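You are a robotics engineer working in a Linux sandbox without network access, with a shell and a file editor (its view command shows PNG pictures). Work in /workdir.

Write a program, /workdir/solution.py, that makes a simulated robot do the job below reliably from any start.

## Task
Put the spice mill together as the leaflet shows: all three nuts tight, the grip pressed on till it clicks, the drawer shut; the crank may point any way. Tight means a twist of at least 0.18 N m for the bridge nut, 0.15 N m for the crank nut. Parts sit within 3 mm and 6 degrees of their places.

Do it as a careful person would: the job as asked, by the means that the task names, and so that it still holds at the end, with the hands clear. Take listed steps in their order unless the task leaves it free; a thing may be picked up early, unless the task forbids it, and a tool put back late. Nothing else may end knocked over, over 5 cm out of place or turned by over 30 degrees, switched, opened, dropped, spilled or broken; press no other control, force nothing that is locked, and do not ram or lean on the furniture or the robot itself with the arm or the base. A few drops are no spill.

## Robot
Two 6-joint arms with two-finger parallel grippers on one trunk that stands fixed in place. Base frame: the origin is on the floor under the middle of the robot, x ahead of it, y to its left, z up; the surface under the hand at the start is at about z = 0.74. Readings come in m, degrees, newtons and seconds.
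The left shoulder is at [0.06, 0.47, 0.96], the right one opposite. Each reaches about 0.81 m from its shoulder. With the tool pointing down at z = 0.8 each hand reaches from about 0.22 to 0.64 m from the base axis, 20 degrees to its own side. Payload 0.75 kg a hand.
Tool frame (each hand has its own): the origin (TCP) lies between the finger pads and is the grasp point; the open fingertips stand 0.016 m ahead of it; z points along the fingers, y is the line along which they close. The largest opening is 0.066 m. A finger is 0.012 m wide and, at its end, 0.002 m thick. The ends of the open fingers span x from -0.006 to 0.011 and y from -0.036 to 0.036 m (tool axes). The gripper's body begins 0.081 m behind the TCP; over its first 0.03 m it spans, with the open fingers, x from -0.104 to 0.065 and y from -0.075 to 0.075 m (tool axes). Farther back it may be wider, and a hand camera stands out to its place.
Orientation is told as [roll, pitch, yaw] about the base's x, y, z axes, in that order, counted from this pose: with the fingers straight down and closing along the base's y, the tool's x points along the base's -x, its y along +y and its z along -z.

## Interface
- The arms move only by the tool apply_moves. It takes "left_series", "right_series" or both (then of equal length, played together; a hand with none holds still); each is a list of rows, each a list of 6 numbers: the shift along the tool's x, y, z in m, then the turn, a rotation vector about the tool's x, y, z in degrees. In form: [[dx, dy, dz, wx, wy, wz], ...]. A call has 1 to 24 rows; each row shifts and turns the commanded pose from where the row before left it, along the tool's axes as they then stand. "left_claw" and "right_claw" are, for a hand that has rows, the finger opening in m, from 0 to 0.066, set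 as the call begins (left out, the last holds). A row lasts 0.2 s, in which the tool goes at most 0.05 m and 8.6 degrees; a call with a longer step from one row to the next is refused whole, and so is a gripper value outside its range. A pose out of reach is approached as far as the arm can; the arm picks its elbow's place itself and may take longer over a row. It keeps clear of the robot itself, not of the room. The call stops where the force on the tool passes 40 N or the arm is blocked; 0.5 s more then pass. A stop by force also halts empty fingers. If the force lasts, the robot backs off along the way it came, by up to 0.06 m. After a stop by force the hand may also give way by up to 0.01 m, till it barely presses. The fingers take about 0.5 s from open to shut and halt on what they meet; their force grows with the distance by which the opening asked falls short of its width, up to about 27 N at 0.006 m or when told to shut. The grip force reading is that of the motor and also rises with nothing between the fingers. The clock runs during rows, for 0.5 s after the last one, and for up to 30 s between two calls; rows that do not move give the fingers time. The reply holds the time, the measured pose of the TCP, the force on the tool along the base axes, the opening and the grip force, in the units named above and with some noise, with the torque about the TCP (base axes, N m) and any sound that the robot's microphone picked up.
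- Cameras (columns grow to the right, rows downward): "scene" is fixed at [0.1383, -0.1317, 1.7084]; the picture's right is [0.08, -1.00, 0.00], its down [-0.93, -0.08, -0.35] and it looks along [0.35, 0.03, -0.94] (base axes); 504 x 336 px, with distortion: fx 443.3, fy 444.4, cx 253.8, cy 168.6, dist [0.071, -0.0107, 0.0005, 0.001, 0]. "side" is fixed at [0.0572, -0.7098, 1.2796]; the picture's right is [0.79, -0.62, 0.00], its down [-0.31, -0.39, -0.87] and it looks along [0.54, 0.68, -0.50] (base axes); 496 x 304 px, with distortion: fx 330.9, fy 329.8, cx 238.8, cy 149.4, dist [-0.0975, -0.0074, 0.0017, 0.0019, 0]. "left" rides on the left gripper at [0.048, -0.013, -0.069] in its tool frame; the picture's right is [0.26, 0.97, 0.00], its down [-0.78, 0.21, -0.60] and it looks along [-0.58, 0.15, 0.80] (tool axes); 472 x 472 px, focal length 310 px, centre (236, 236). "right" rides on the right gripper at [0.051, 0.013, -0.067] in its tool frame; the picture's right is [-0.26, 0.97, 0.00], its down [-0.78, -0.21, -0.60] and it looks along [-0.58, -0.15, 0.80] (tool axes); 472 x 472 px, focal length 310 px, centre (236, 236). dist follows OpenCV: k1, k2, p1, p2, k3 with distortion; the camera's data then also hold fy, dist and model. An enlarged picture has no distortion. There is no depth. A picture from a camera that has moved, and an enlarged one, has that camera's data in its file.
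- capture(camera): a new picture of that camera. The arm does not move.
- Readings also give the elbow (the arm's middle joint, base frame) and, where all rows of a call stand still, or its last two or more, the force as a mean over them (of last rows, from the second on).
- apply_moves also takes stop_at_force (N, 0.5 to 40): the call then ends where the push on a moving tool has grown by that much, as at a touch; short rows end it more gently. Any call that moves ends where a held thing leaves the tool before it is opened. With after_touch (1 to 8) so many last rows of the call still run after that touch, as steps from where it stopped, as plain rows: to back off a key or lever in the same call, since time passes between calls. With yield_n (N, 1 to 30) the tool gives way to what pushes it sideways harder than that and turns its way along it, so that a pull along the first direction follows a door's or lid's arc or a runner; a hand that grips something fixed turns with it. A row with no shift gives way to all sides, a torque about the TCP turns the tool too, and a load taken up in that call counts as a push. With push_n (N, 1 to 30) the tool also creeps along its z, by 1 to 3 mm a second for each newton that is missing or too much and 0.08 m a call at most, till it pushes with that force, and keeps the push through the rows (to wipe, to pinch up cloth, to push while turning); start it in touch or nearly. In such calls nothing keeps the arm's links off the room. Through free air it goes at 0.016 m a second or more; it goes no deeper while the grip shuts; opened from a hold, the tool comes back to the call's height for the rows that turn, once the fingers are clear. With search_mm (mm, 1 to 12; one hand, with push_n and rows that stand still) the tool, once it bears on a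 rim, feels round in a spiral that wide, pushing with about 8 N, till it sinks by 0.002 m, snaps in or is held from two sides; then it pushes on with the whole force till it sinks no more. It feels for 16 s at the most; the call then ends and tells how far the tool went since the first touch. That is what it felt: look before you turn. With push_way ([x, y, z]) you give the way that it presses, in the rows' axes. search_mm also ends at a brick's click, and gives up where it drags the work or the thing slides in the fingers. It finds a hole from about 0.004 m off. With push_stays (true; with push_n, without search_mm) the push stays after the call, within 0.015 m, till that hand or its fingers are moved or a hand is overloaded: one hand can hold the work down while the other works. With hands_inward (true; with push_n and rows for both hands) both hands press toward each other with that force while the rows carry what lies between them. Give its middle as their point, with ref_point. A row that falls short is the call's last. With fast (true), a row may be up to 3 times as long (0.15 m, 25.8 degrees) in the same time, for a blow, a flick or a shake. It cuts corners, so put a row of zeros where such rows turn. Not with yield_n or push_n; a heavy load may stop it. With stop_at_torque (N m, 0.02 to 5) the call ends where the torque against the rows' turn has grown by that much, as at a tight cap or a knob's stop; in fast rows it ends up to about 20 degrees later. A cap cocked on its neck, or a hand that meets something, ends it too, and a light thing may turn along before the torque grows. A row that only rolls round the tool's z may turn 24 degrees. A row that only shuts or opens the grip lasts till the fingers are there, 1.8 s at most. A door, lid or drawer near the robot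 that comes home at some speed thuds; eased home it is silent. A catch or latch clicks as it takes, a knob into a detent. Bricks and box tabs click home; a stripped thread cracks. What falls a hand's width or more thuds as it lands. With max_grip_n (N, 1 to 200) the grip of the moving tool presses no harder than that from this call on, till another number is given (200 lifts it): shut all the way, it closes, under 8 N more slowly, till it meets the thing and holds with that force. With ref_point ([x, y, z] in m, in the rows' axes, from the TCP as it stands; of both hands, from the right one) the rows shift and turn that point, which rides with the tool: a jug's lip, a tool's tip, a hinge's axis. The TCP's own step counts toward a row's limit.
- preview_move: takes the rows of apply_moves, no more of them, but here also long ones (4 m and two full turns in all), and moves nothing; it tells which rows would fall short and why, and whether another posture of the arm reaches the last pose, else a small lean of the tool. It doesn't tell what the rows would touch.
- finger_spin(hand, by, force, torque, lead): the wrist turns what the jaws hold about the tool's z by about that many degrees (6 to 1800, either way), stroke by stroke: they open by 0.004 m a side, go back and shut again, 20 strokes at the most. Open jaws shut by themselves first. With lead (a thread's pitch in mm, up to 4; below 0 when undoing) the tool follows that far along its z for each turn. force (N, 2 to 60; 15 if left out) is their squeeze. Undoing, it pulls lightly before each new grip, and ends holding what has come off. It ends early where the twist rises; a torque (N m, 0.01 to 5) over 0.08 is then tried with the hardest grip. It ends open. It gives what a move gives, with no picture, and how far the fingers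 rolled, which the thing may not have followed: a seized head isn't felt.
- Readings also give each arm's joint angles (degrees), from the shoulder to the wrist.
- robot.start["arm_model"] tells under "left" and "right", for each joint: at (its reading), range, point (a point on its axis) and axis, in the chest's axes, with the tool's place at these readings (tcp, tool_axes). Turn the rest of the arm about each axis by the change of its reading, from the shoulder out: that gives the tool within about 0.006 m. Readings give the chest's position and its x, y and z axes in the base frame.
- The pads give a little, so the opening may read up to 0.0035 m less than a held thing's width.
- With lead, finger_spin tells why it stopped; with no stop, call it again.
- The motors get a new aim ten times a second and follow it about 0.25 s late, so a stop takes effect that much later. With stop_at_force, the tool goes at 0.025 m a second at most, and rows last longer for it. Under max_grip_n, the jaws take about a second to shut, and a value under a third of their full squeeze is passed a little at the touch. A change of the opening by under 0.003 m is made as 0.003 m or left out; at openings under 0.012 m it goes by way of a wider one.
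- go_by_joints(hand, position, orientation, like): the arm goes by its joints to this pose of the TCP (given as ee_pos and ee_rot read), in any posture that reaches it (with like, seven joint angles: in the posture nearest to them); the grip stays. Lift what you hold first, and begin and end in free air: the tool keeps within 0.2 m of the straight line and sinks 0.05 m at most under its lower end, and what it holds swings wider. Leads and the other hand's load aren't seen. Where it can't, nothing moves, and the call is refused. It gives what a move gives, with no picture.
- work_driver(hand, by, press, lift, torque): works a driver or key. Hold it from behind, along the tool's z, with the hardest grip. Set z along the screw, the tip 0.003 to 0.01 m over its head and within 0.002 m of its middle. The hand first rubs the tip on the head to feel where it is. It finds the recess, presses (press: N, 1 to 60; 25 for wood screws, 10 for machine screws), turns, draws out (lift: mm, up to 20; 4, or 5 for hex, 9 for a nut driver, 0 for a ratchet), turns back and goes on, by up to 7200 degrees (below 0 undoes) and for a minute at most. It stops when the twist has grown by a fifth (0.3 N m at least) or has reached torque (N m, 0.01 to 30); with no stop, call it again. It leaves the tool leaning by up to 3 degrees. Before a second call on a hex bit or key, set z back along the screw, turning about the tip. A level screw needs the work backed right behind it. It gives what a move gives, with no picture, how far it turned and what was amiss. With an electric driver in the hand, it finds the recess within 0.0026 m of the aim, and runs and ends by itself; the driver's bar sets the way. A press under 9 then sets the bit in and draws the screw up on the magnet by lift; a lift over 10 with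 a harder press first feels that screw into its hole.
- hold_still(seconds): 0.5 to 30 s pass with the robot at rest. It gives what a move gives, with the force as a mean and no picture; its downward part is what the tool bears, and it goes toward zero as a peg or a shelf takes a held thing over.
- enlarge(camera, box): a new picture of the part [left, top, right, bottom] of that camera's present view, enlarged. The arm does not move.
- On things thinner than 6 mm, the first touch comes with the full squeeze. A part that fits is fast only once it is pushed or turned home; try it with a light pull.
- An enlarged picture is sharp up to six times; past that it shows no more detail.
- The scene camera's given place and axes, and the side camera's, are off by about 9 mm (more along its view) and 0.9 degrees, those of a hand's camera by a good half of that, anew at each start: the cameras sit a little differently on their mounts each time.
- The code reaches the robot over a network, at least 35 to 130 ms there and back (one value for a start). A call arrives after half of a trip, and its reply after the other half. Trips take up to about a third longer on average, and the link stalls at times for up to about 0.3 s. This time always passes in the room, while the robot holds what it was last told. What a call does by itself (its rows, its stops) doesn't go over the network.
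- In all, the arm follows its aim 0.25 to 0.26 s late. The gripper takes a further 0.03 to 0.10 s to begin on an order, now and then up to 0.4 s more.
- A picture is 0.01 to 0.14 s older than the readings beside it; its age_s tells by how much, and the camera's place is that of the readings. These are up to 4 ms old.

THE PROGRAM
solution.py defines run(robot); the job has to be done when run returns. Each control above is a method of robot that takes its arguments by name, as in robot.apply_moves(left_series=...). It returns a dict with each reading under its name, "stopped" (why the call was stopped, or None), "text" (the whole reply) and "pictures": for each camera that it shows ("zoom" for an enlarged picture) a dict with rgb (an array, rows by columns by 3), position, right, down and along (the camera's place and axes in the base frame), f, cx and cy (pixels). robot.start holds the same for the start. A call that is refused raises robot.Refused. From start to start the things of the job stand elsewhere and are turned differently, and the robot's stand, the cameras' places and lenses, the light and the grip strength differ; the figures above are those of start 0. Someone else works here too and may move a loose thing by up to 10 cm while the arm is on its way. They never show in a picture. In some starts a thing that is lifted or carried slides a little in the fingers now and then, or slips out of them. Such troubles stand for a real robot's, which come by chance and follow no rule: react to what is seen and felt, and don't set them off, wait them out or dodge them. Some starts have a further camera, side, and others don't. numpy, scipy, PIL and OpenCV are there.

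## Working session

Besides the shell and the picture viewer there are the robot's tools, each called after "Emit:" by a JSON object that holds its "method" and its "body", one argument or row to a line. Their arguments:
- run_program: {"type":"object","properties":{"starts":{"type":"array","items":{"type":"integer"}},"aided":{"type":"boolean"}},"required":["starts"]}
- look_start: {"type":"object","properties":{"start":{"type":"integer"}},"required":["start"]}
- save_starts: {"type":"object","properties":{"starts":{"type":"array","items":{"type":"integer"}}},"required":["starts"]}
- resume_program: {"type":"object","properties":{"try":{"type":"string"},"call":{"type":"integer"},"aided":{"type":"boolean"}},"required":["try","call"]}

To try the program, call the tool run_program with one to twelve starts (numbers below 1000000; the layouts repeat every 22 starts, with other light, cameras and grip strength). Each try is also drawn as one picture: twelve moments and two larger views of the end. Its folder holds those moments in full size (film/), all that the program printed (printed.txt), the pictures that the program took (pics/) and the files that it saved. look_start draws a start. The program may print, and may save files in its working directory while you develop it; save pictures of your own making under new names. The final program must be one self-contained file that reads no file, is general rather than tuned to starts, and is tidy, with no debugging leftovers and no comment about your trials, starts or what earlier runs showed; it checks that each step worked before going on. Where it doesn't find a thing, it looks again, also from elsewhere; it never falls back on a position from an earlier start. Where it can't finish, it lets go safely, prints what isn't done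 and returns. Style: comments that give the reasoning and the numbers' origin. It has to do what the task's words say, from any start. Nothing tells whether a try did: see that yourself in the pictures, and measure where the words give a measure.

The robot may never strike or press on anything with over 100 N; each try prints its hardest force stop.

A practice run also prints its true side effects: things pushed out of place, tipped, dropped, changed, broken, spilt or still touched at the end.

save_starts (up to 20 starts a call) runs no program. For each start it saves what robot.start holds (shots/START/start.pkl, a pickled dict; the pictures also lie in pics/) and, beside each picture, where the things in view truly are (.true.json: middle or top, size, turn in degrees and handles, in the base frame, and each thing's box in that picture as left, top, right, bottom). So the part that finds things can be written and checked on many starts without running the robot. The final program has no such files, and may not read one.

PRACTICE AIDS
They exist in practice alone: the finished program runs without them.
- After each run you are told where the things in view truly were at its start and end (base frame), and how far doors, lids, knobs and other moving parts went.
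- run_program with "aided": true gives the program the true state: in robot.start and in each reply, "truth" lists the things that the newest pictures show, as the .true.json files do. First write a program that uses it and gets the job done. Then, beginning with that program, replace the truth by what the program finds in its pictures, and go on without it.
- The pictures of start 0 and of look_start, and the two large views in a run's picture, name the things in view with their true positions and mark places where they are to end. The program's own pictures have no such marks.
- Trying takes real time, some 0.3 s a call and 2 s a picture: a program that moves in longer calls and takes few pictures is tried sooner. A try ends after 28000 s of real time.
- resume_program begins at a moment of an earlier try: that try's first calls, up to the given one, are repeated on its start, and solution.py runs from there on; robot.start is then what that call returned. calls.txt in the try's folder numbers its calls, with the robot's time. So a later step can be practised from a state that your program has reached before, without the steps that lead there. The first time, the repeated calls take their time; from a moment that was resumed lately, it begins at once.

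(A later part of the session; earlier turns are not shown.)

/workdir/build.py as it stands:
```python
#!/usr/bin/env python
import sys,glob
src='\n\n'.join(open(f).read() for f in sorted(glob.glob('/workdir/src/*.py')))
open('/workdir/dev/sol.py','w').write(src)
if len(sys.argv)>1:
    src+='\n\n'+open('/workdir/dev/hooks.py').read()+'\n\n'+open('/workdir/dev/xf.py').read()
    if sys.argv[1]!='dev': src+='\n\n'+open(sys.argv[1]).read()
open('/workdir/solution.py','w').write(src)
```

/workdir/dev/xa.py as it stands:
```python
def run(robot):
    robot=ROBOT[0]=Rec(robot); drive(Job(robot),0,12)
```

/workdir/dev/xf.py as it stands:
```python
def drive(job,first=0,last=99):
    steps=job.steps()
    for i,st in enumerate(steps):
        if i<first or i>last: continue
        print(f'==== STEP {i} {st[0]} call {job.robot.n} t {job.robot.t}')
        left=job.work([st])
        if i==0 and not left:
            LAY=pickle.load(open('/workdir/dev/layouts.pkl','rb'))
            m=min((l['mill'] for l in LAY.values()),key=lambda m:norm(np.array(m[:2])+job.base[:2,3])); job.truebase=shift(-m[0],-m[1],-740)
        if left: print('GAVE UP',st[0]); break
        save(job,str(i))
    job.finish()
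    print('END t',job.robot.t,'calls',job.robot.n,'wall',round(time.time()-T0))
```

```bash
cd /workdir; cat src/80_steps.py
```

```text
# ---------------------------------------------------------------------------------------------------------------
# Work at the mill: fitting a part into its place and turning nuts
# ---------------------------------------------------------------------------------------------------------------

class Way:
    """How a part goes down onto its seat, by its heights above that.

    It comes in at rise, can catch at the entries, and is lowered to depth; it may stay slack higher than that.
    Where it catches, it is moved about by up to feel.
    """

    def __init__(self, rise, entries, depth, slack=3.0, feel=4.0):
        self.rise, self.entries, self.depth, self.slack, self.feel = rise, entries, depth, slack, feel


WAYS = {
    'spindle': Way(33, (11,), 1.5, feel=0),     # its pivot meets the recess's floor; moved about, it would only swing
    'ring': Way(112, (16,), 9),                 # the fingertips near the top plate; it slides down the rest
    'hopper': Way(96, (10,), 1.5),              # it goes over the ring
    'bridge': Way(61, (55.5, 36, 22), 1.5),     # the spindle's tip, its shoulder, the studs
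    'nut': Way(16, (8,), 2, 8, 2.5),            # a nut comes to rest on its thread, just under the entry
    'crank': Way(27, (19.5,), 1.5),
    'cap': Way(16, (7.5,), 1.5, 8, 2.5),
    'grip': Way(24, (15.5,), 0, 5, 0),          # feeling about would only drag the crank along
}
PITCH, THREAD = 1.0, 6.3        # of all three nuts, and how far they go from taking the thread to their seats


class Fitter(Porter):
    def see_against_mill(self, arm, thing, sigma, **options):
        """Where the mill is by this arm's reckoning here and now, and a fit of a part on it in the same picture."""
        view = arm.look()
        mill = self.see_mill(arm, view=view)
        mill = np.eye(4) if mill is None else mill
        if thing is self.mill:
            return mill, None
        others = [(t.shape, t.pose if arm.held and t is arm.held[0] else mill @ t.pose)
                  for t in self.things if t.shape and t is not thing]
        guesses = [mill @ thing.pose @ turn(2, a) for a in ((-20, 0, 20) if thing.kind == 'cap' else (0,))]
        return mill, locate(view, thing.shape, mill @ thing.pose, sigma, others=others, guesses=guesses, **options)

    def see_fitted(self, arm, thing, sigma):
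        """A fit of a part on the mill, free of the arm's errors."""
        mill, found = self.see_against_mill(arm, thing, sigma)
        found.pose = inv(mill) @ found.pose
        return found

    def align(self, arm, support):
        """Notes how far the mill, or a part on it, is seen off its place by this arm's reckoning here and now."""
        sigma = (0.4, 0.4, 0.4, 0.6, 0.6, 0.1) if support.kind == 'spindle' else (1.5, 1.5, 0.7, 0.3, 0.3, 2.5)
        self.seen, found = self.see_against_mill(arm, support, sigma, reach=4 if support.kind == 'spindle' else 10)
        if found and found.score > 0.3:
            self.seen = found.pose @ inv(support.pose)

    def insert(self, hold, support):
        """Lowers the held part onto its seat.  Where it is held up, it is lifted and aimed anew."""
        arm, thing = hold.arm, hold.arm.held[0]
        way, self.seen = WAYS[thing.kind], np.eye(4)

        def tool(height):
            return self.seen @ shift(z=height) @ hold.pose @ inv(arm.held[1])

        def pass_entry(entry, goal):
            self.lower(arm, tool(entry + 9), step=10)
            for attempt in range(4 if way.feel else 10):
                self.align(arm, support)
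                self.see_held(arm)
                # The pictures' error comes back at each look, so later attempts aim a little beside.
                self.seen = shift(*apply(turn(2, 137 * attempt), (0.75 * max(attempt - 1, 0) ** 0.5, 0, 0))) @ self.seen
                self.lower(arm, tool(entry + 4), step=3, feel=0)
                arm.settle(tool(entry + 2.5), 0.5, 3, 2, 6)
                left = self.lower(arm, tool(goal), entry - goal - 2, 3, way.feel, self.seen if thing.kind == 'bridge' else None)
                print('  LEFT', thing.kind, entry, round(left, 1), gap(tool(goal), arm.pose))
                if left < way.slack and (thing.kind != 'nut' or self.caught(arm)):
                    return True
                self.lift(arm, (tool(entry + 10) - arm.pose)[2, 3])

        self.travel(arm, self.raised(arm, tool(way.rise), 22))
        try:
            arm.line(tool(way.rise + 10), 6)
            if all(pass_entry(e, way.depth if e == way.entries[-1] else e - 5) for e in way.entries):
                return
            self.lift(arm, (tool(way.rise + 10) - arm.pose)[2, 3])
        except Trouble as trouble:
            # What slips out here may well have dropped into its place.
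            arm.jaws(hold.grasp.opening)
            self.withdraw(arm)
            seat = shift(z=THREAD * (thing.kind in ('nut', 'cap'))) @ hold.pose
            raise Trouble(str(trouble), None if self.see_seated(arm, thing, seat) > 0.5 else thing) from None
        raise Trouble(f'the {thing.kind} did not go into its place')

    def caught(self, arm):
        """Whether the held nut has taken its thread, so that a light pull doesn't lift it."""
        start, pulled = arm.pose, 0
        while arm.force[2] > -6 and pulled < 60:
            arm.line(shift(z=10) @ arm.pose, 5)
            pulled += 10
            print('    pull', gap(start, arm.pose), arm.force)
            if (arm.pose - start)[2, 3] > 4.5:
                return False
        arm.line(shift(z=-pulled) @ arm.pose, 8)
        return True

    def see_seated(self, arm, thing, seat):
        """Looks whether a part is on its seat; one that is clearly seen off it stays loose.  Gives the fit's score."""
        thing.pose = seat
        found = self.see_fitted(arm, thing, (1, 1, 3, 2, 2, {'crank': 5, 'bridge': 3, 'cap': 20}.get(thing.kind, 0.1)))
        off = gap(seat, found.pose)
        print('  SEATED', thing.kind, round(found.score, 2), found.count, off)
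        thing.loose = found.score > 0.5 and (norm(off[:3]) > 3.5 or norm(off[3:5]) > 7)
        if thing.loose:
            thing.pose = found.pose
        return found.score

    def release(self, hold, seat):
        """Lets go of a part on the mill, and checks that it sits."""
        arm, thing = hold.arm, hold.arm.held[0]
        self.let_go(arm, min(hold.grasp.opening, hold.grasp.width + 10))
        self.see_seated(arm, thing, seat)
        if thing.loose:
            raise Trouble(f'the {thing.kind} sits askew')

    def stroke(self, hold, torque, fast, press):
        """Shuts the fingers on a nut and turns it down.  Gives the angle, and whether the twist rose to torque."""
        arm, axis = hold.arm, self.seen @ hold.pose
        start = arm.pose
        angles = np.linspace(0, hold.stroke, int(hold.stroke / (15 if fast else 7.5)) + 2)[1:]
        # Three rows stand still while the fingers shut.
        arm.follow([start] * 3 + [axis @ turn(2, -a) @ shift(z=-press) @ inv(axis) @ start for a in angles], 0,
                   fast=fast, stop_at_torque=torque)
        print('    stroke', gap(start, arm.pose)[5].round(), arm.force, arm.torque, round(arm.width, 1))
        if arm.width < hold.grasp.width - 8:
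            return 0.0, False
        return -gap(start, arm.pose)[5], 'torque' in (arm.reply['stopped'] or '')

    def swing_back(self, hold, height):
        """Opens the fingers and takes them back to where a stroke begins, on a nut at a height above its seat."""
        arm, axis = hold.arm, self.seen @ hold.pose
        arm.ease()

        def tool(angle, lift):
            return axis @ turn(2, angle) @ shift(z=height + lift) @ hold.grasp.pose @ SHALLOW

        angle = wrap(heading((inv(axis) @ arm.pose)[:2, 1])) - 90
        # The shoulder's friction can let the hand sag by 15 mm on the way, so it goes back that much higher.
        path = [tool(a, 14) for a in np.linspace(angle, 0, int(-angle / 15) + 2)]
        arm.follow([arm.pose] * 3 + path + [tool(0, lift) for lift in (8, 3, 0)], hold.grasp.opening, fast=True)
        arm.settle(tool(0, 0), 2.5, 3, 3)

    def screw(self, hold, nut, torque=None, press=0):
        """Turns a nut down stroke by stroke, till the twist reaches torque; without one, to just above its seat."""
        arm, seat = hold.arm, pose(None, hold.pose[:3, 3])
        height, stops, low = (nut.pose - seat)[2, 3], 0, 0
        for n in range(int(2.5 * THREAD / PITCH * 360 / hold.stroke) + 10):
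            # Weak fingers slip before the twist is reached; then it comes down, but not under the task's figure.
            asked = max((torque or 0) - max(low - 1200, 0) / 4000, 0.16)
            angle, stopped = self.stroke(hold, asked, low == 0, press)
            height -= PITCH * angle / 360
            self.swing_back(hold, max(height, 0))
            nut.pose = shift(z=max(height, 0)) @ seat
            if n % 4 == 0 or stopped or angle == 0:
                found = self.see_fitted(arm, nut, (0.7, 0.7, 2, 0.5, 0.5, 20 if nut.kind == 'cap' else 0.1))
                print('  HEIGHT', nut.kind, n, round(height, 2), round(found.score, 2), gap(seat, found.pose)[:3], stopped, round(angle), low)
                if found.score > 0.5:
                    height = (found.pose - seat)[2, 3]
                elif angle == 0:
                    raise Trouble(f'the {nut.kind} fell off its thread', nut)
            low += angle * (height < 1)
            stops = (stops + 1) * stopped
            if height < 2 and (stops >= 2 if torque else stopped or height < 0.7):
                nut.pose = seat
                return self.withdraw(arm)
            if stops > 3:
                break
        raise Trouble(f'the {nut.kind} did not go down')

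    def start_nut(self, hold, support):
        """Sets the held nut on its thread, where it stays from then on."""
        nut = hold.arm.held[0]
        self.insert(hold, support)
        nut.pose, nut.loose, hold.arm.held = shift(z=THREAD) @ hold.pose, False, None
        return nut

    def reach_nut(self, nut, seat, arms):
        """Brings open fingers to a nut that is on its thread; gives the hold for turning it."""
        room = self.room(nut)
        hold = min((hold_for_turning(seat, arm, grasp, room) for arm in arms for grasp in grasps_for(nut.kind)),
                   key=lambda h: h.cost + h.grasp.cost)
        if hold.cost == np.inf:
            raise Trouble(f'no hand can turn the {nut.kind}')
        if len(arms) > 1:
            self.park(self.other(hold.arm))
        P = shift(z=(nut.pose - seat)[2, 3]) @ hold.pose @ hold.grasp.pose @ SHALLOW
        self.travel(hold.arm, shift(z=24) @ P, hold.grasp.opening)
        self.align(hold.arm, self.mill)
        self.lower(hold.arm, self.seen @ P, step=6)
        hold.arm.settle(self.seen @ P, 2, 2, 2)
        return hold

    def teamwork(self, M):
        """With the crank at a pose: a hold that steadies it and leaves the other hand most room to turn the cap.

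        The open fingers stand astride the crank's end, which keeps it from turning but leaves it free to rise.
        """
        fixed = [t for t in self.things if t.kind not in ('crank', 'cap')]
        best = Hold(np.inf, None, None, M)
        for holder in self.arms:
            for tilt in (76, 68, 60, 52, 45):
                grasp = pinch((62, 0, 3), 180, tilt, 14, spare=12)
                P = M @ grasp.pose
                hold = easiest(holder, grasp, Room(fixed), grasp.opening, [(M, [P, shift(z=35) @ P])])
                if hold.cost + 0.4 < best.cost:
                    room = Room([*fixed, Thing('crank', M), Thing('hand', P)])
                    hold.cost += min(hold_for_turning(CAP_SEAT, self.other(holder), g, room).cost + g.cost
                                     for g in grasps_for('cap'))
                    best = min(best, hold, key=lambda h: h.cost)
        return best

    def see_crank(self, arm, crank):
        """Finds which way the crank points."""
        found = self.see_fitted(arm, crank, (2, 2, 2, 1, 3, 5))
        print('  CRANK', round(found.score, 2), to_vector(found.pose))
        crank.pose = CRANK_SEAT @ turn(2, heading(found.pose[:2, 0]))

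    def steady(self, crank, hold):
        """Puts a hand astride the crank and brings it to the hold's heading.  The hand stays, in the other's way."""
        arm = hold.arm
        self.park(self.other(arm))
        self.travel(arm, shift(z=45) @ crank.pose @ hold.grasp.pose, 40)
        arm.line(shift(z=32) @ crank.pose @ hold.grasp.pose, 6)
        crank.pose = crank.pose @ SAGGING
        self.see_crank(arm, crank)
        self.lower(arm, crank.pose @ hold.grasp.pose, step=8)
        arm.jaws(hold.grasp.opening)
        arm.settle(hold.pose @ hold.grasp.pose, 2, 3, 3)
        crank.pose = hold.pose
        self.things.append(Thing('hand', arm.pose))

    def push(self, arm, P, step=5.0):
        """Moves the hand toward the mill's back, to a pose or till something holds it.  Gives the way left."""
        lag = 0.0
        while True:
            start = arm.pose
            way = gap(start, P)
            left = way[0]
            print('    push', gap(P, arm.pose), round(lag, 1), arm.force)
            if left < 1 or lag > 14:
                arm.line(shift(-lag) @ start, 6)
                return left
            way *= 1 if lag < 7 else 0
            way[0] = min(step, left + 0.5)
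            # Raising the hand would first wind up the shoulder's friction, and then lift it too far.
            way[2] = 0 if arm.bearing else min(way[2], 0)
            arm.line(moved(start, way), step / 2.5)
            lag = max(lag + way[0] - (arm.pose - start)[0, 3], 0)
```

```bash
cd /workdir; cat src/90_job.py; cat dev/hooks.py
```

```text
# ---------------------------------------------------------------------------------------------------------------
# The leaflet's steps.  Each can be begun again after a mishap.
# ---------------------------------------------------------------------------------------------------------------

DRAWER_SEAT, BRIDGE_SEAT = shift(-6, 0, PORCH), shift(z=108) @ turn(2, 90)
NUT_SEATS = shift(0, STUD_Y, 122), shift(0, -STUD_Y, 122)
CRANK_SEAT, CAP_SEAT = shift(z=144), shift(z=156)
SAGGING = shift(z=0.4) @ turn(1, 5.5)       # the crank, till the cap clamps it
# The twists to stop at, well over the task's 0.18 and 0.15 N m; the fingers slip at about 0.35.
NUT_TWIST, CAP_TWIST = 0.26, 0.22


class Job(Fitter):
    def fitted(self, kind, seat=None):
        """The part of a kind that is on the mill, or on the thread over a seat; None if there is none."""
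        for thing in self.things:
            if thing.kind == kind and not thing.loose and (seat is None or norm((thing.pose - seat)[:2, 3]) < 5):
                return thing

    def find_bearings(self):
        for arm in self.arms:
            arm.swing(PARKED[arm.side], OPEN)
        self.find_mill()
        self.survey(by_hand=False)
        for arm in self.arms:
            self.calibrate(arm)
            self.park(arm)
        if self.missing():
            self.survey()

    def start_drawer(self):
        """Slides the drawer a third of the way in, as far as the fingers on its sides allow."""
        # Its back dips a little, so that it feels the porch and stays well under the lintel.
        begun = shift(-52, 0, PORCH + 1.5) @ turn(1, 3)
        leave, lane = partial(hold_on_mill, [begun], (-42, 0, 0)), Room(self.lane())
        apart = {t: lane.distance(apply(t.pose, t.shape.points), 99) for t in self.movable() if t.kind != 'drawer'}
        for thing in sorted(apart, key=apart.get):
            room = Room([t for t in self.things if t.kind != 'drawer'])
            cramped = all(effort(leave(arm, grasp, room)) > 3 for arm in self.arms for grasp in grasps_for('drawer'))
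            if apart[thing] < (40 if cramped else 0) and not self.put_aside(thing):
                self.free(thing)
        hold = self.fetch('drawer', leave)
        arm, self.seen = hold.arm, np.eye(4)

        def tool(x, z=0):
            return self.seen @ shift(x, 0, z) @ begun @ inv(arm.held[1])

        self.travel(arm, tool(-52, 40))
        self.lower(arm, tool(-48, 12), step=10)
        # The opening is 2 mm wider than the drawer and 10 mm higher.  Later attempts aim a little beside.
        for aside, height in ((0, 1), (0, 0), (1, 1), (-1, 0), (2, 0), (-2, 1)):
            self.align(arm, self.mill)
            self.see_held(arm)
            self.seen = shift(y=aside) @ self.seen
            arm.settle(tool(-46, 7), 1, 3, 3)
            self.lower(arm, tool(-44, height), step=3, feel=0)
            if self.push(arm, tool(0, height + 0.5), 3.5) < 8:
                self.lower(arm, tool(0, -2), step=2, feel=0)
                drawer, left = arm.held[0], (tool(0) - arm.pose)[0, 3]
                self.let_go(arm, OPEN)
                drawer.pose, drawer.loose = shift(-52 - left, 0, PORCH), False
                return
            arm.line(tool(-48, 3), 5)
            self.lift(arm, 9)
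        raise Trouble('the drawer did not go into its opening')

    def shut_drawer(self):
        """Pushes on its front with the fingers astride the knob."""
        drawer = self.fitted('drawer')
        room = self.room(drawer)
        grasps = [Grasp(lean((-36, 0, 14), azimuth, tilt) @ shift(z=-16), 18, 26, abs(tilt - 52) / 30 + abs(azimuth) / 30)
                  for tilt in (38, 45, 52, 60) for azimuth in (0, -15, 15)]
        hold = min((hold_on_mill([shift(-8) @ DRAWER_SEAT], (-52, 0, 0), arm, grasp, room)
                    for arm in self.arms for grasp in grasps),
                   key=lambda h: h.cost + h.grasp.cost)
        if hold.cost == np.inf:
            raise Trouble('no hand can push the drawer')
        arm = hold.arm
        self.park(self.other(arm))
        self.travel(arm, shift(-14, 0, 35) @ drawer.pose @ hold.grasp.pose, hold.grasp.opening)
        self.align(arm, self.mill)
        self.lower(arm, self.seen @ shift(-12) @ drawer.pose @ hold.grasp.pose, step=8)
        # The fingertips wedge a little on the knob, so the hand stops some 3 mm short of where the drawer's front is.
        left = self.push(arm, self.seen @ shift(8) @ DRAWER_SEAT @ hold.grasp.pose, 6) - 11
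        arm.line(shift(-40, 0, 30) @ arm.pose, 8)
        drawer.pose = shift(-max(left, 0)) @ DRAWER_SEAT
        found = self.see_fitted(arm, drawer, (3, 1, 0.5, 0.5, 0.5, 1))
        print('  SHUT', left, round(found.score, 2), gap(DRAWER_SEAT, found.pose))
        if found.score > 0.45:
            left = (DRAWER_SEAT - found.pose)[0, 3]
        drawer.pose = shift(-max(left, 0)) @ DRAWER_SEAT
        if left > 2.5:
            raise Trouble(f'the drawer stands {left:.0f} mm open')

    def fetch_for(self, kind, seat, liking=lambda grasp: 0):
        """Fetches a part that goes straight down onto its seat."""
        way = WAYS[kind]

        def leave(arm, grasp, room):
            hold = hold_on_mill([shift(z=way.depth) @ seat @ turn(2, a) for a in spins(kind)],
                                (0, 0, way.rise - way.depth), arm, grasp, room)
            hold.cost -= liking(grasp)
            return hold

        hold = self.fetch(kind, leave)
        hold.pose = shift(z=-way.depth) @ hold.pose
        return hold

    def place(self, kind, seat):
        if not self.fitted(kind):
            hold = self.fetch_for(kind, seat)
            self.insert(hold, self.mill)
            self.release(hold, hold.pose)

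    def fit_spindle(self):
        """Before it goes in, the spindle also serves to draw out what no hand can get at."""
        if self.fitted('spindle'):
            return
        if self.missing():
            self.survey()
        if not any(arm.held for arm in self.arms):
            self.bring_near(self.arms)
        # Held high up, it keeps the hand above the mill's studs.
        rake = bool(self.stranded())
        hold = self.fetch_for('spindle', shift(z=RECESS), 
                              lambda g: rake * ((g.pose[2, 3] - 88) / 6 - abs(147 - slant(g.pose)) / 10))
        self.bring_near([hold.arm])
        self.insert(hold, self.mill)
        self.release(hold, hold.pose)

    def fit_nut(self, seat, torque):
        nut = self.fitted('nut', seat)
        if nut:
            hold = self.reach_nut(nut, seat, self.arms)
        else:
            hold = self.fetch('nut', partial(hold_for_turning, seat))
            nut = self.start_nut(hold, self.mill)
        self.screw(hold, nut, torque)

    def fit_crank(self):
        """The crank is laid so that it points where a hand can steady it."""
        if self.fitted('crank'):
            return
        teams = [self.teamwork(CRANK_SEAT @ turn(2, a)) for a in range(105, 256, 15)]
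        print('  TEAMS', [(round(heading(t.pose[:2, 0])), round(t.cost, 1)) for t in teams])
        least = min(team.cost for team in teams)

        def leave(arm, grasp, room):
            holds = [hold_on_mill([team.pose], (0, 0, WAYS['crank'].rise), arm, grasp, room) for team in teams]
            for hold, team in zip(holds, teams):
                hold.cost, hold.team = hold.cost + team.cost - least, team
            return min(holds, key=lambda h: h.cost)

        if least == np.inf:
            raise Trouble('no hand can steady the crank')
        hold = self.fetch('crank', leave)
        crank, self.team = hold.arm.held[0], hold.team
        self.insert(hold, self.fitted('spindle'))
        self.release(hold, hold.pose @ SAGGING)
        crank.pose = hold.pose

    def fit_cap(self):
        """The spindle would turn along with the cap, so the other hand steadies the crank meanwhile."""
        crank, cap, holder = self.fitted('crank'), self.fitted('cap'), self.team.arm
        turner = self.other(holder)

        def leave(arm, grasp, room):
            if arm is holder:
                return Hold(np.inf, arm, grasp, None)
            return hold_for_turning(CAP_SEAT, arm, grasp, room + Room([Thing('hand', self.team.pose @ self.team.grasp.pose)]))

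        hold = None if cap else self.fetch('cap', leave)
        try:
            self.steady(crank, self.team)
            if cap:
                hold = self.reach_nut(cap, CAP_SEAT, [turner])
            else:
                cap = self.start_nut(hold, self.fitted('spindle'))
            # Till the crank is clamped, only the spindle's friction holds it; a push of 8 mm, some 6 N, is enough.
            self.screw(hold, cap, CAP_TWIST, press=8)
        finally:
            self.clear(turner)
            self.things = [t for t in self.things if t.kind != 'hand']
            holder.jaws(40)
            self.lift(holder, 32)
        self.see_crank(holder, crank)

    def fit_grip(self):
        crank = self.fitted('crank')
        seat = crank.pose @ shift(PIN, 0, 9.7)
        if self.fitted('grip'):         # it fell onto the pin, so it hasn't clicked
            self.fitted('grip').loose = True
        hold = self.fetch_for('grip', seat)
        arm = hold.arm
        self.insert(hold, crank)
        # It clicks at about 16 N; the arm gives some 2 mm for each newton.
        arm.heard = ''
        for _ in range(14):
            way = gap(arm.pose, self.seen @ hold.pose @ inv(arm.held[1])) / 2
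            way[2] = -6
            arm.line(moved(arm.pose, way), 2)
            print('    press', way, arm.force, arm.heard)
            clicked = 'snap' in arm.heard or 'click' in arm.heard
            if clicked or arm.force[2] > 32:
                break
        arm.ease()
        if not clicked and not self.caught(arm):
            self.lift(arm, 25)
            raise Trouble('the grip did not click')
        grip = arm.held[0]
        self.let_go(arm, hold.grasp.opening)
        self.see_seated(arm, grip, seat)
        grip.loose = False

    def steps(self):
        return [
            ('find the mill and its parts', self.find_bearings),
            ('put the drawer in', self.start_drawer),
            ('shut the drawer', self.shut_drawer),
            ('stand the spindle in the body', self.fit_spindle),
            ('put the ring burr on', partial(self.place, 'ring', shift(z=RECESS))),
            ('put the hopper on', partial(self.place, 'hopper', shift(z=TOP))),
            ('put the bridge on', partial(self.place, 'bridge', BRIDGE_SEAT)),
            # One nut tightened alone would tip the bridge over the hopper's rim.
            ('run the first bridge nut down', partial(self.fit_nut, NUT_SEATS[0], None)),
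            ('tighten the second bridge nut', partial(self.fit_nut, NUT_SEATS[1], NUT_TWIST)),
            ('tighten the first bridge nut', partial(self.fit_nut, NUT_SEATS[0], NUT_TWIST)),
            ('put the crank on', self.fit_crank),
            ('tighten the crank nut', self.fit_cap),
            ('press the grip on', self.fit_grip),
        ]

    def clear(self, arm):
        """Takes a hand away from wherever it is, with what it holds, and parks it."""
        if abs(arm.joints - PARKED[arm.side]).max() > 6:
            if arm.held:
                self.lift(arm, 30)
            elif self.room().clearance(arm.pose, arm.width) < 15:
                self.withdraw(arm)
            self.park(arm)

    def attempt(self, name, action):
        """Tells whether an action worked."""
        try:
            action()
            return True
        except (Trouble, self.robot.Refused, ArithmeticError, LookupError, ValueError) as trouble:
            print(f'Trying to {name}: {trouble}.')
            if not isinstance(trouble, Trouble): __import__('traceback').print_exc(file=__import__('sys').stdout)
            if getattr(trouble, 'lost', None):
                self.forget(trouble.lost)
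            return False

    def recover(self):
        """Parks the hands that hold nothing."""
        for arm in self.arms:
            if arm.held is None:
                if arm.width < 55:
                    arm.jaws(arm.width + 10)
                self.attempt('take a hand away', partial(self.clear, arm))

    def work(self, steps):
        """Does the steps in order, each with up to eight attempts.  Gives those that are left."""
        for i, (name, step) in enumerate(steps):
            for _ in range(8):
                if self.attempt(name, step):
                    break
                self.recover()
            else:
                return steps[i:]
        return []

    def finish(self):
        """Leaves both hands empty and clear of the work."""
        for arm in self.arms:
            if arm.held:
                self.attempt('put a part down', partial(self.put_down, arm))
        self.recover()


def run(robot):
    job = Job(robot)
    left = job.work(job.steps())
    job.finish()
    print('Not done: ' + '; '.join(name for name, _ in left) + '.' if left else 'The mill is put together.')
# ======== dev hooks ========
import pickle, os, sys, json, time
np.set_printoptions(precision=2,suppress=True,linewidth=200)
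NAMES={'spice drawer':'drawer','burr spindle':'spindle','ring burr':'ring','copper hopper':'hopper','mill bridge':'bridge','mill crank':'crank','bridge nut':'nut','crank nut':'cap','crank grip':'grip','spindle block':'block'}
class Rec:
    """counts calls, keeps a log of the moves"""
    def __init__(s,robot,n=0): s.r=robot; s.start=robot.start; s.Refused=robot.Refused; s.n=n; s.t=0; s.log=open('moves.txt','w')
    def __getattr__(s,name):
        f=getattr(s.r,name)
        def g(**k):
            r=f(**k); s.n+=1; s.t=r.get('t',s.t); s.text=r.get('text','')
            if name not in('capture','enlarge'):
                for side in ('left','right'):
                    if side+'_series' in k or k.get('hand')==side or name=='hold_still':
                        rows=np.array(k.get(side+'_series',[[0]*6])); 
                        print(s.n,r['t'],name[:5],side[0],len(rows),(rows.sum(0)*[1e3,1e3,1e3,1,1,1]).round(1),{a:b for a,b in k.items() if 'series' not in a},'->',r[side+'_ee_pos'],r[side+'_ee_rot'],'F',r[side+'_ft_force'],'T',r[side+'_wrist_torque'],'w',r[side+'_gripper_width'],r[side+'_grasp_force'],extra(r),file=s.log,flush=True)
                if extra(r): print('   !',s.n,str(extra(r))[:150])
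            return r
        return g
def extra(r): return {k:v for k,v in r.items() if not k.startswith(('left_','right_','chest')) and k not in('t','text','pictures','truth') and v and 'allow' not in k and 'so far' not in k} or ''
ROBOT=[None]; NPIC=[0]
def dbg(view,items,tag):
    sc=2 if view.size.max()<600 else 1
    im=cv2.resize(view.rgb[:,:,::-1],None,fx=sc,fy=sc,interpolation=cv2.INTER_CUBIC)
    for shape,M,oth in items:
        P,n=view.outline(shape,M,oth,4)
        if len(P)==0: continue
        u=view.pixels(P); off,w=view.nearest_edges(u,n,2)
        for p,o,k in zip(u,off,w): cv2.circle(im,tuple(np.int32(((p+0.5)*sc-0.5)*8)),7,(0,255,0) if abs(o)<1 and k>0.3 else (255,0,255),-1,cv2.LINE_AA,3)
    cv2.imwrite(f'd{ROBOT[0].n:04d}_{tag}.jpg',im)
KIND={id(s):k for k,s in SHAPES.items()}
_locate=locate
def locate(view,shape,expected,sigma,frame=None,others=(),*a,**k):
    f=_locate(view,shape,expected,sigma,frame,others,*a,**k); tag=KIND.get(id(shape),'x')
    dbg(view,[(shape,f.pose,others)],tag)
    c=shift(*shape.middle) if tag=='mill' else np.eye(4)
    print(f'   see {ROBOT[0].n} {tag} {f.score:.2f} n{f.count} d',gap(expected@c,f.pose@c))
    pickle.dump(dict(rgb=view.rgb,f=view.f,centre=view.centre,camera=view.camera,blockers=[(KIND.get(id(s),'finger%d'%(s is FINGER_MASKS[1])),M) for s,M in view.blockers],expected=expected,found=f.pose,sigma=sigma,frame=frame,others=[(KIND.get(id(s)),M) for s,M in others]),open(f'v{ROBOT[0].n:04d}_{tag}.pkl','wb'))
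    return f
def snap(arm,tag,at=None,size=None):
    v=arm.look(at,size); cv2.imwrite(f's{ROBOT[0].n:04d}_{tag}.jpg',v.rgb[:,:,::-1]); return v
def scene_snap(cell,tag,at=(0,0,100),half=130,cam='scene'):
    lens=cell.robot.start['pictures'][cam] if cam in cell.robot.start['pictures'] else cell.lenses[cam]
    v=View(lens,cell.arms[0].base@camera_pose(lens)); u=v.pixels(np.array(at,float)); h=half*v.f/norm(v.camera[:3,3]-at)
    r=cell.robot.enlarge(camera=cam,box=[int(x) for x in (u[0]-h*1.3,u[1]-h,u[0]+h*1.3,u[1]+h)])
    cv2.imwrite(f's{ROBOT[0].n:04d}_{tag}.jpg',r['pictures']['zoom']['rgb'][:,:,::-1]); return r
def truth(cell,*kinds,near=1e9):
    r=cell.robot.capture(camera='scene'); t=r.get('truth') or []; t=t['things'] if isinstance(t,dict) else t
    for x in t:
        p=apply(cell.truebase,np.array(x['centre'])*1e3)
        if NAMES.get(x['name']) in kinds and norm(p[:2])<near: print('   TRUTH',x['name'],p,'yaw',x['yaw'],{k:v for k,v in x.items() if k not in('name','centre','size','yaw','box','foot_top_z') and v})
class Pk(pickle.Pickler):
    def persistent_id(s,o):
        if isinstance(o,Rec): return 'robot'
        if isinstance(o,Shape): return KIND.get(id(o))
    def reducer_override(s,o):
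        if isinstance(o,type) and globals().get(o.__name__) is o: return (str,('CLS:'+o.__name__,))
        return NotImplemented
def state(o,memo):
    if isinstance(o,Rec): return ('@robot',)
    if isinstance(o,Shape): return ('@shape',KIND.get(id(o)))
    if type(o).__name__ in globals() and hasattr(o,'__dict__'):
        if id(o) not in memo: memo[id(o)]=d={'@cls':type(o).__name__}; d.update({k:state(v,memo) for k,v in o.__dict__.items()})
        return memo[id(o)]
    if type(o) in(list,tuple): return type(o)(state(v,memo) for v in o)
    if type(o) is dict: return {k:state(v,memo) for k,v in o.items()}
    return o
def unstate(o,robot,memo):
    if type(o) is tuple and o and isinstance(o[0],str) and o[0]=='@robot': return robot
    if type(o) is tuple and o and isinstance(o[0],str) and o[0]=='@shape': return SHAPES.get(o[1])
    if type(o) is dict and '@cls' in o:
        if id(o) not in memo:
            c=globals()['Job' if o['@cls']=='Cell' and 'Job' in globals() else o['@cls']]; memo[id(o)]=x=c.__new__(c); x.__dict__.update({k:unstate(v,robot,memo) for k,v in o.items() if k!='@cls'})
        return memo[id(o)]
    if type(o) in(list,tuple): return type(o)(unstate(v,robot,memo) for v in o)
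    if type(o) is dict: return {k:unstate(v,robot,memo) for k,v in o.items()}
    return o
def save(cell,tag):
    cell.arms[0].take(cell.robot.hold_still(seconds=0.5))
    pickle.dump((cell.robot.n,state(cell,{}),cell.robot.start),open(f'ck_{tag}.pkl','wb')); print(f'CHECKPOINT {tag} call {cell.robot.n} t {cell.robot.t} wall {time.time()-T0:.0f}')
def restore(robot,path):
    n,st,start=pickle.load(open(path,'rb')); r=Rec(robot,n); ROBOT[0]=r; cell=unstate(st,r,{})
    for a in cell.arms: a.take(robot.start)
    r.start=start
    if not hasattr(cell,'stand'): cell.stand=Thing('stand',cell.arms[0].base); cell.things.append(cell.stand)
    return cell
T0=time.time()
def again(f,*a):
    try: return f(*a)
    except Trouble as e: print('TROUBLE',e); return f(*a)
```

```bash
cd /workdir; ./build.py dev/xa.py; ls runs | tail -3
```

```text
036_start5
036_start7
036_start9
```

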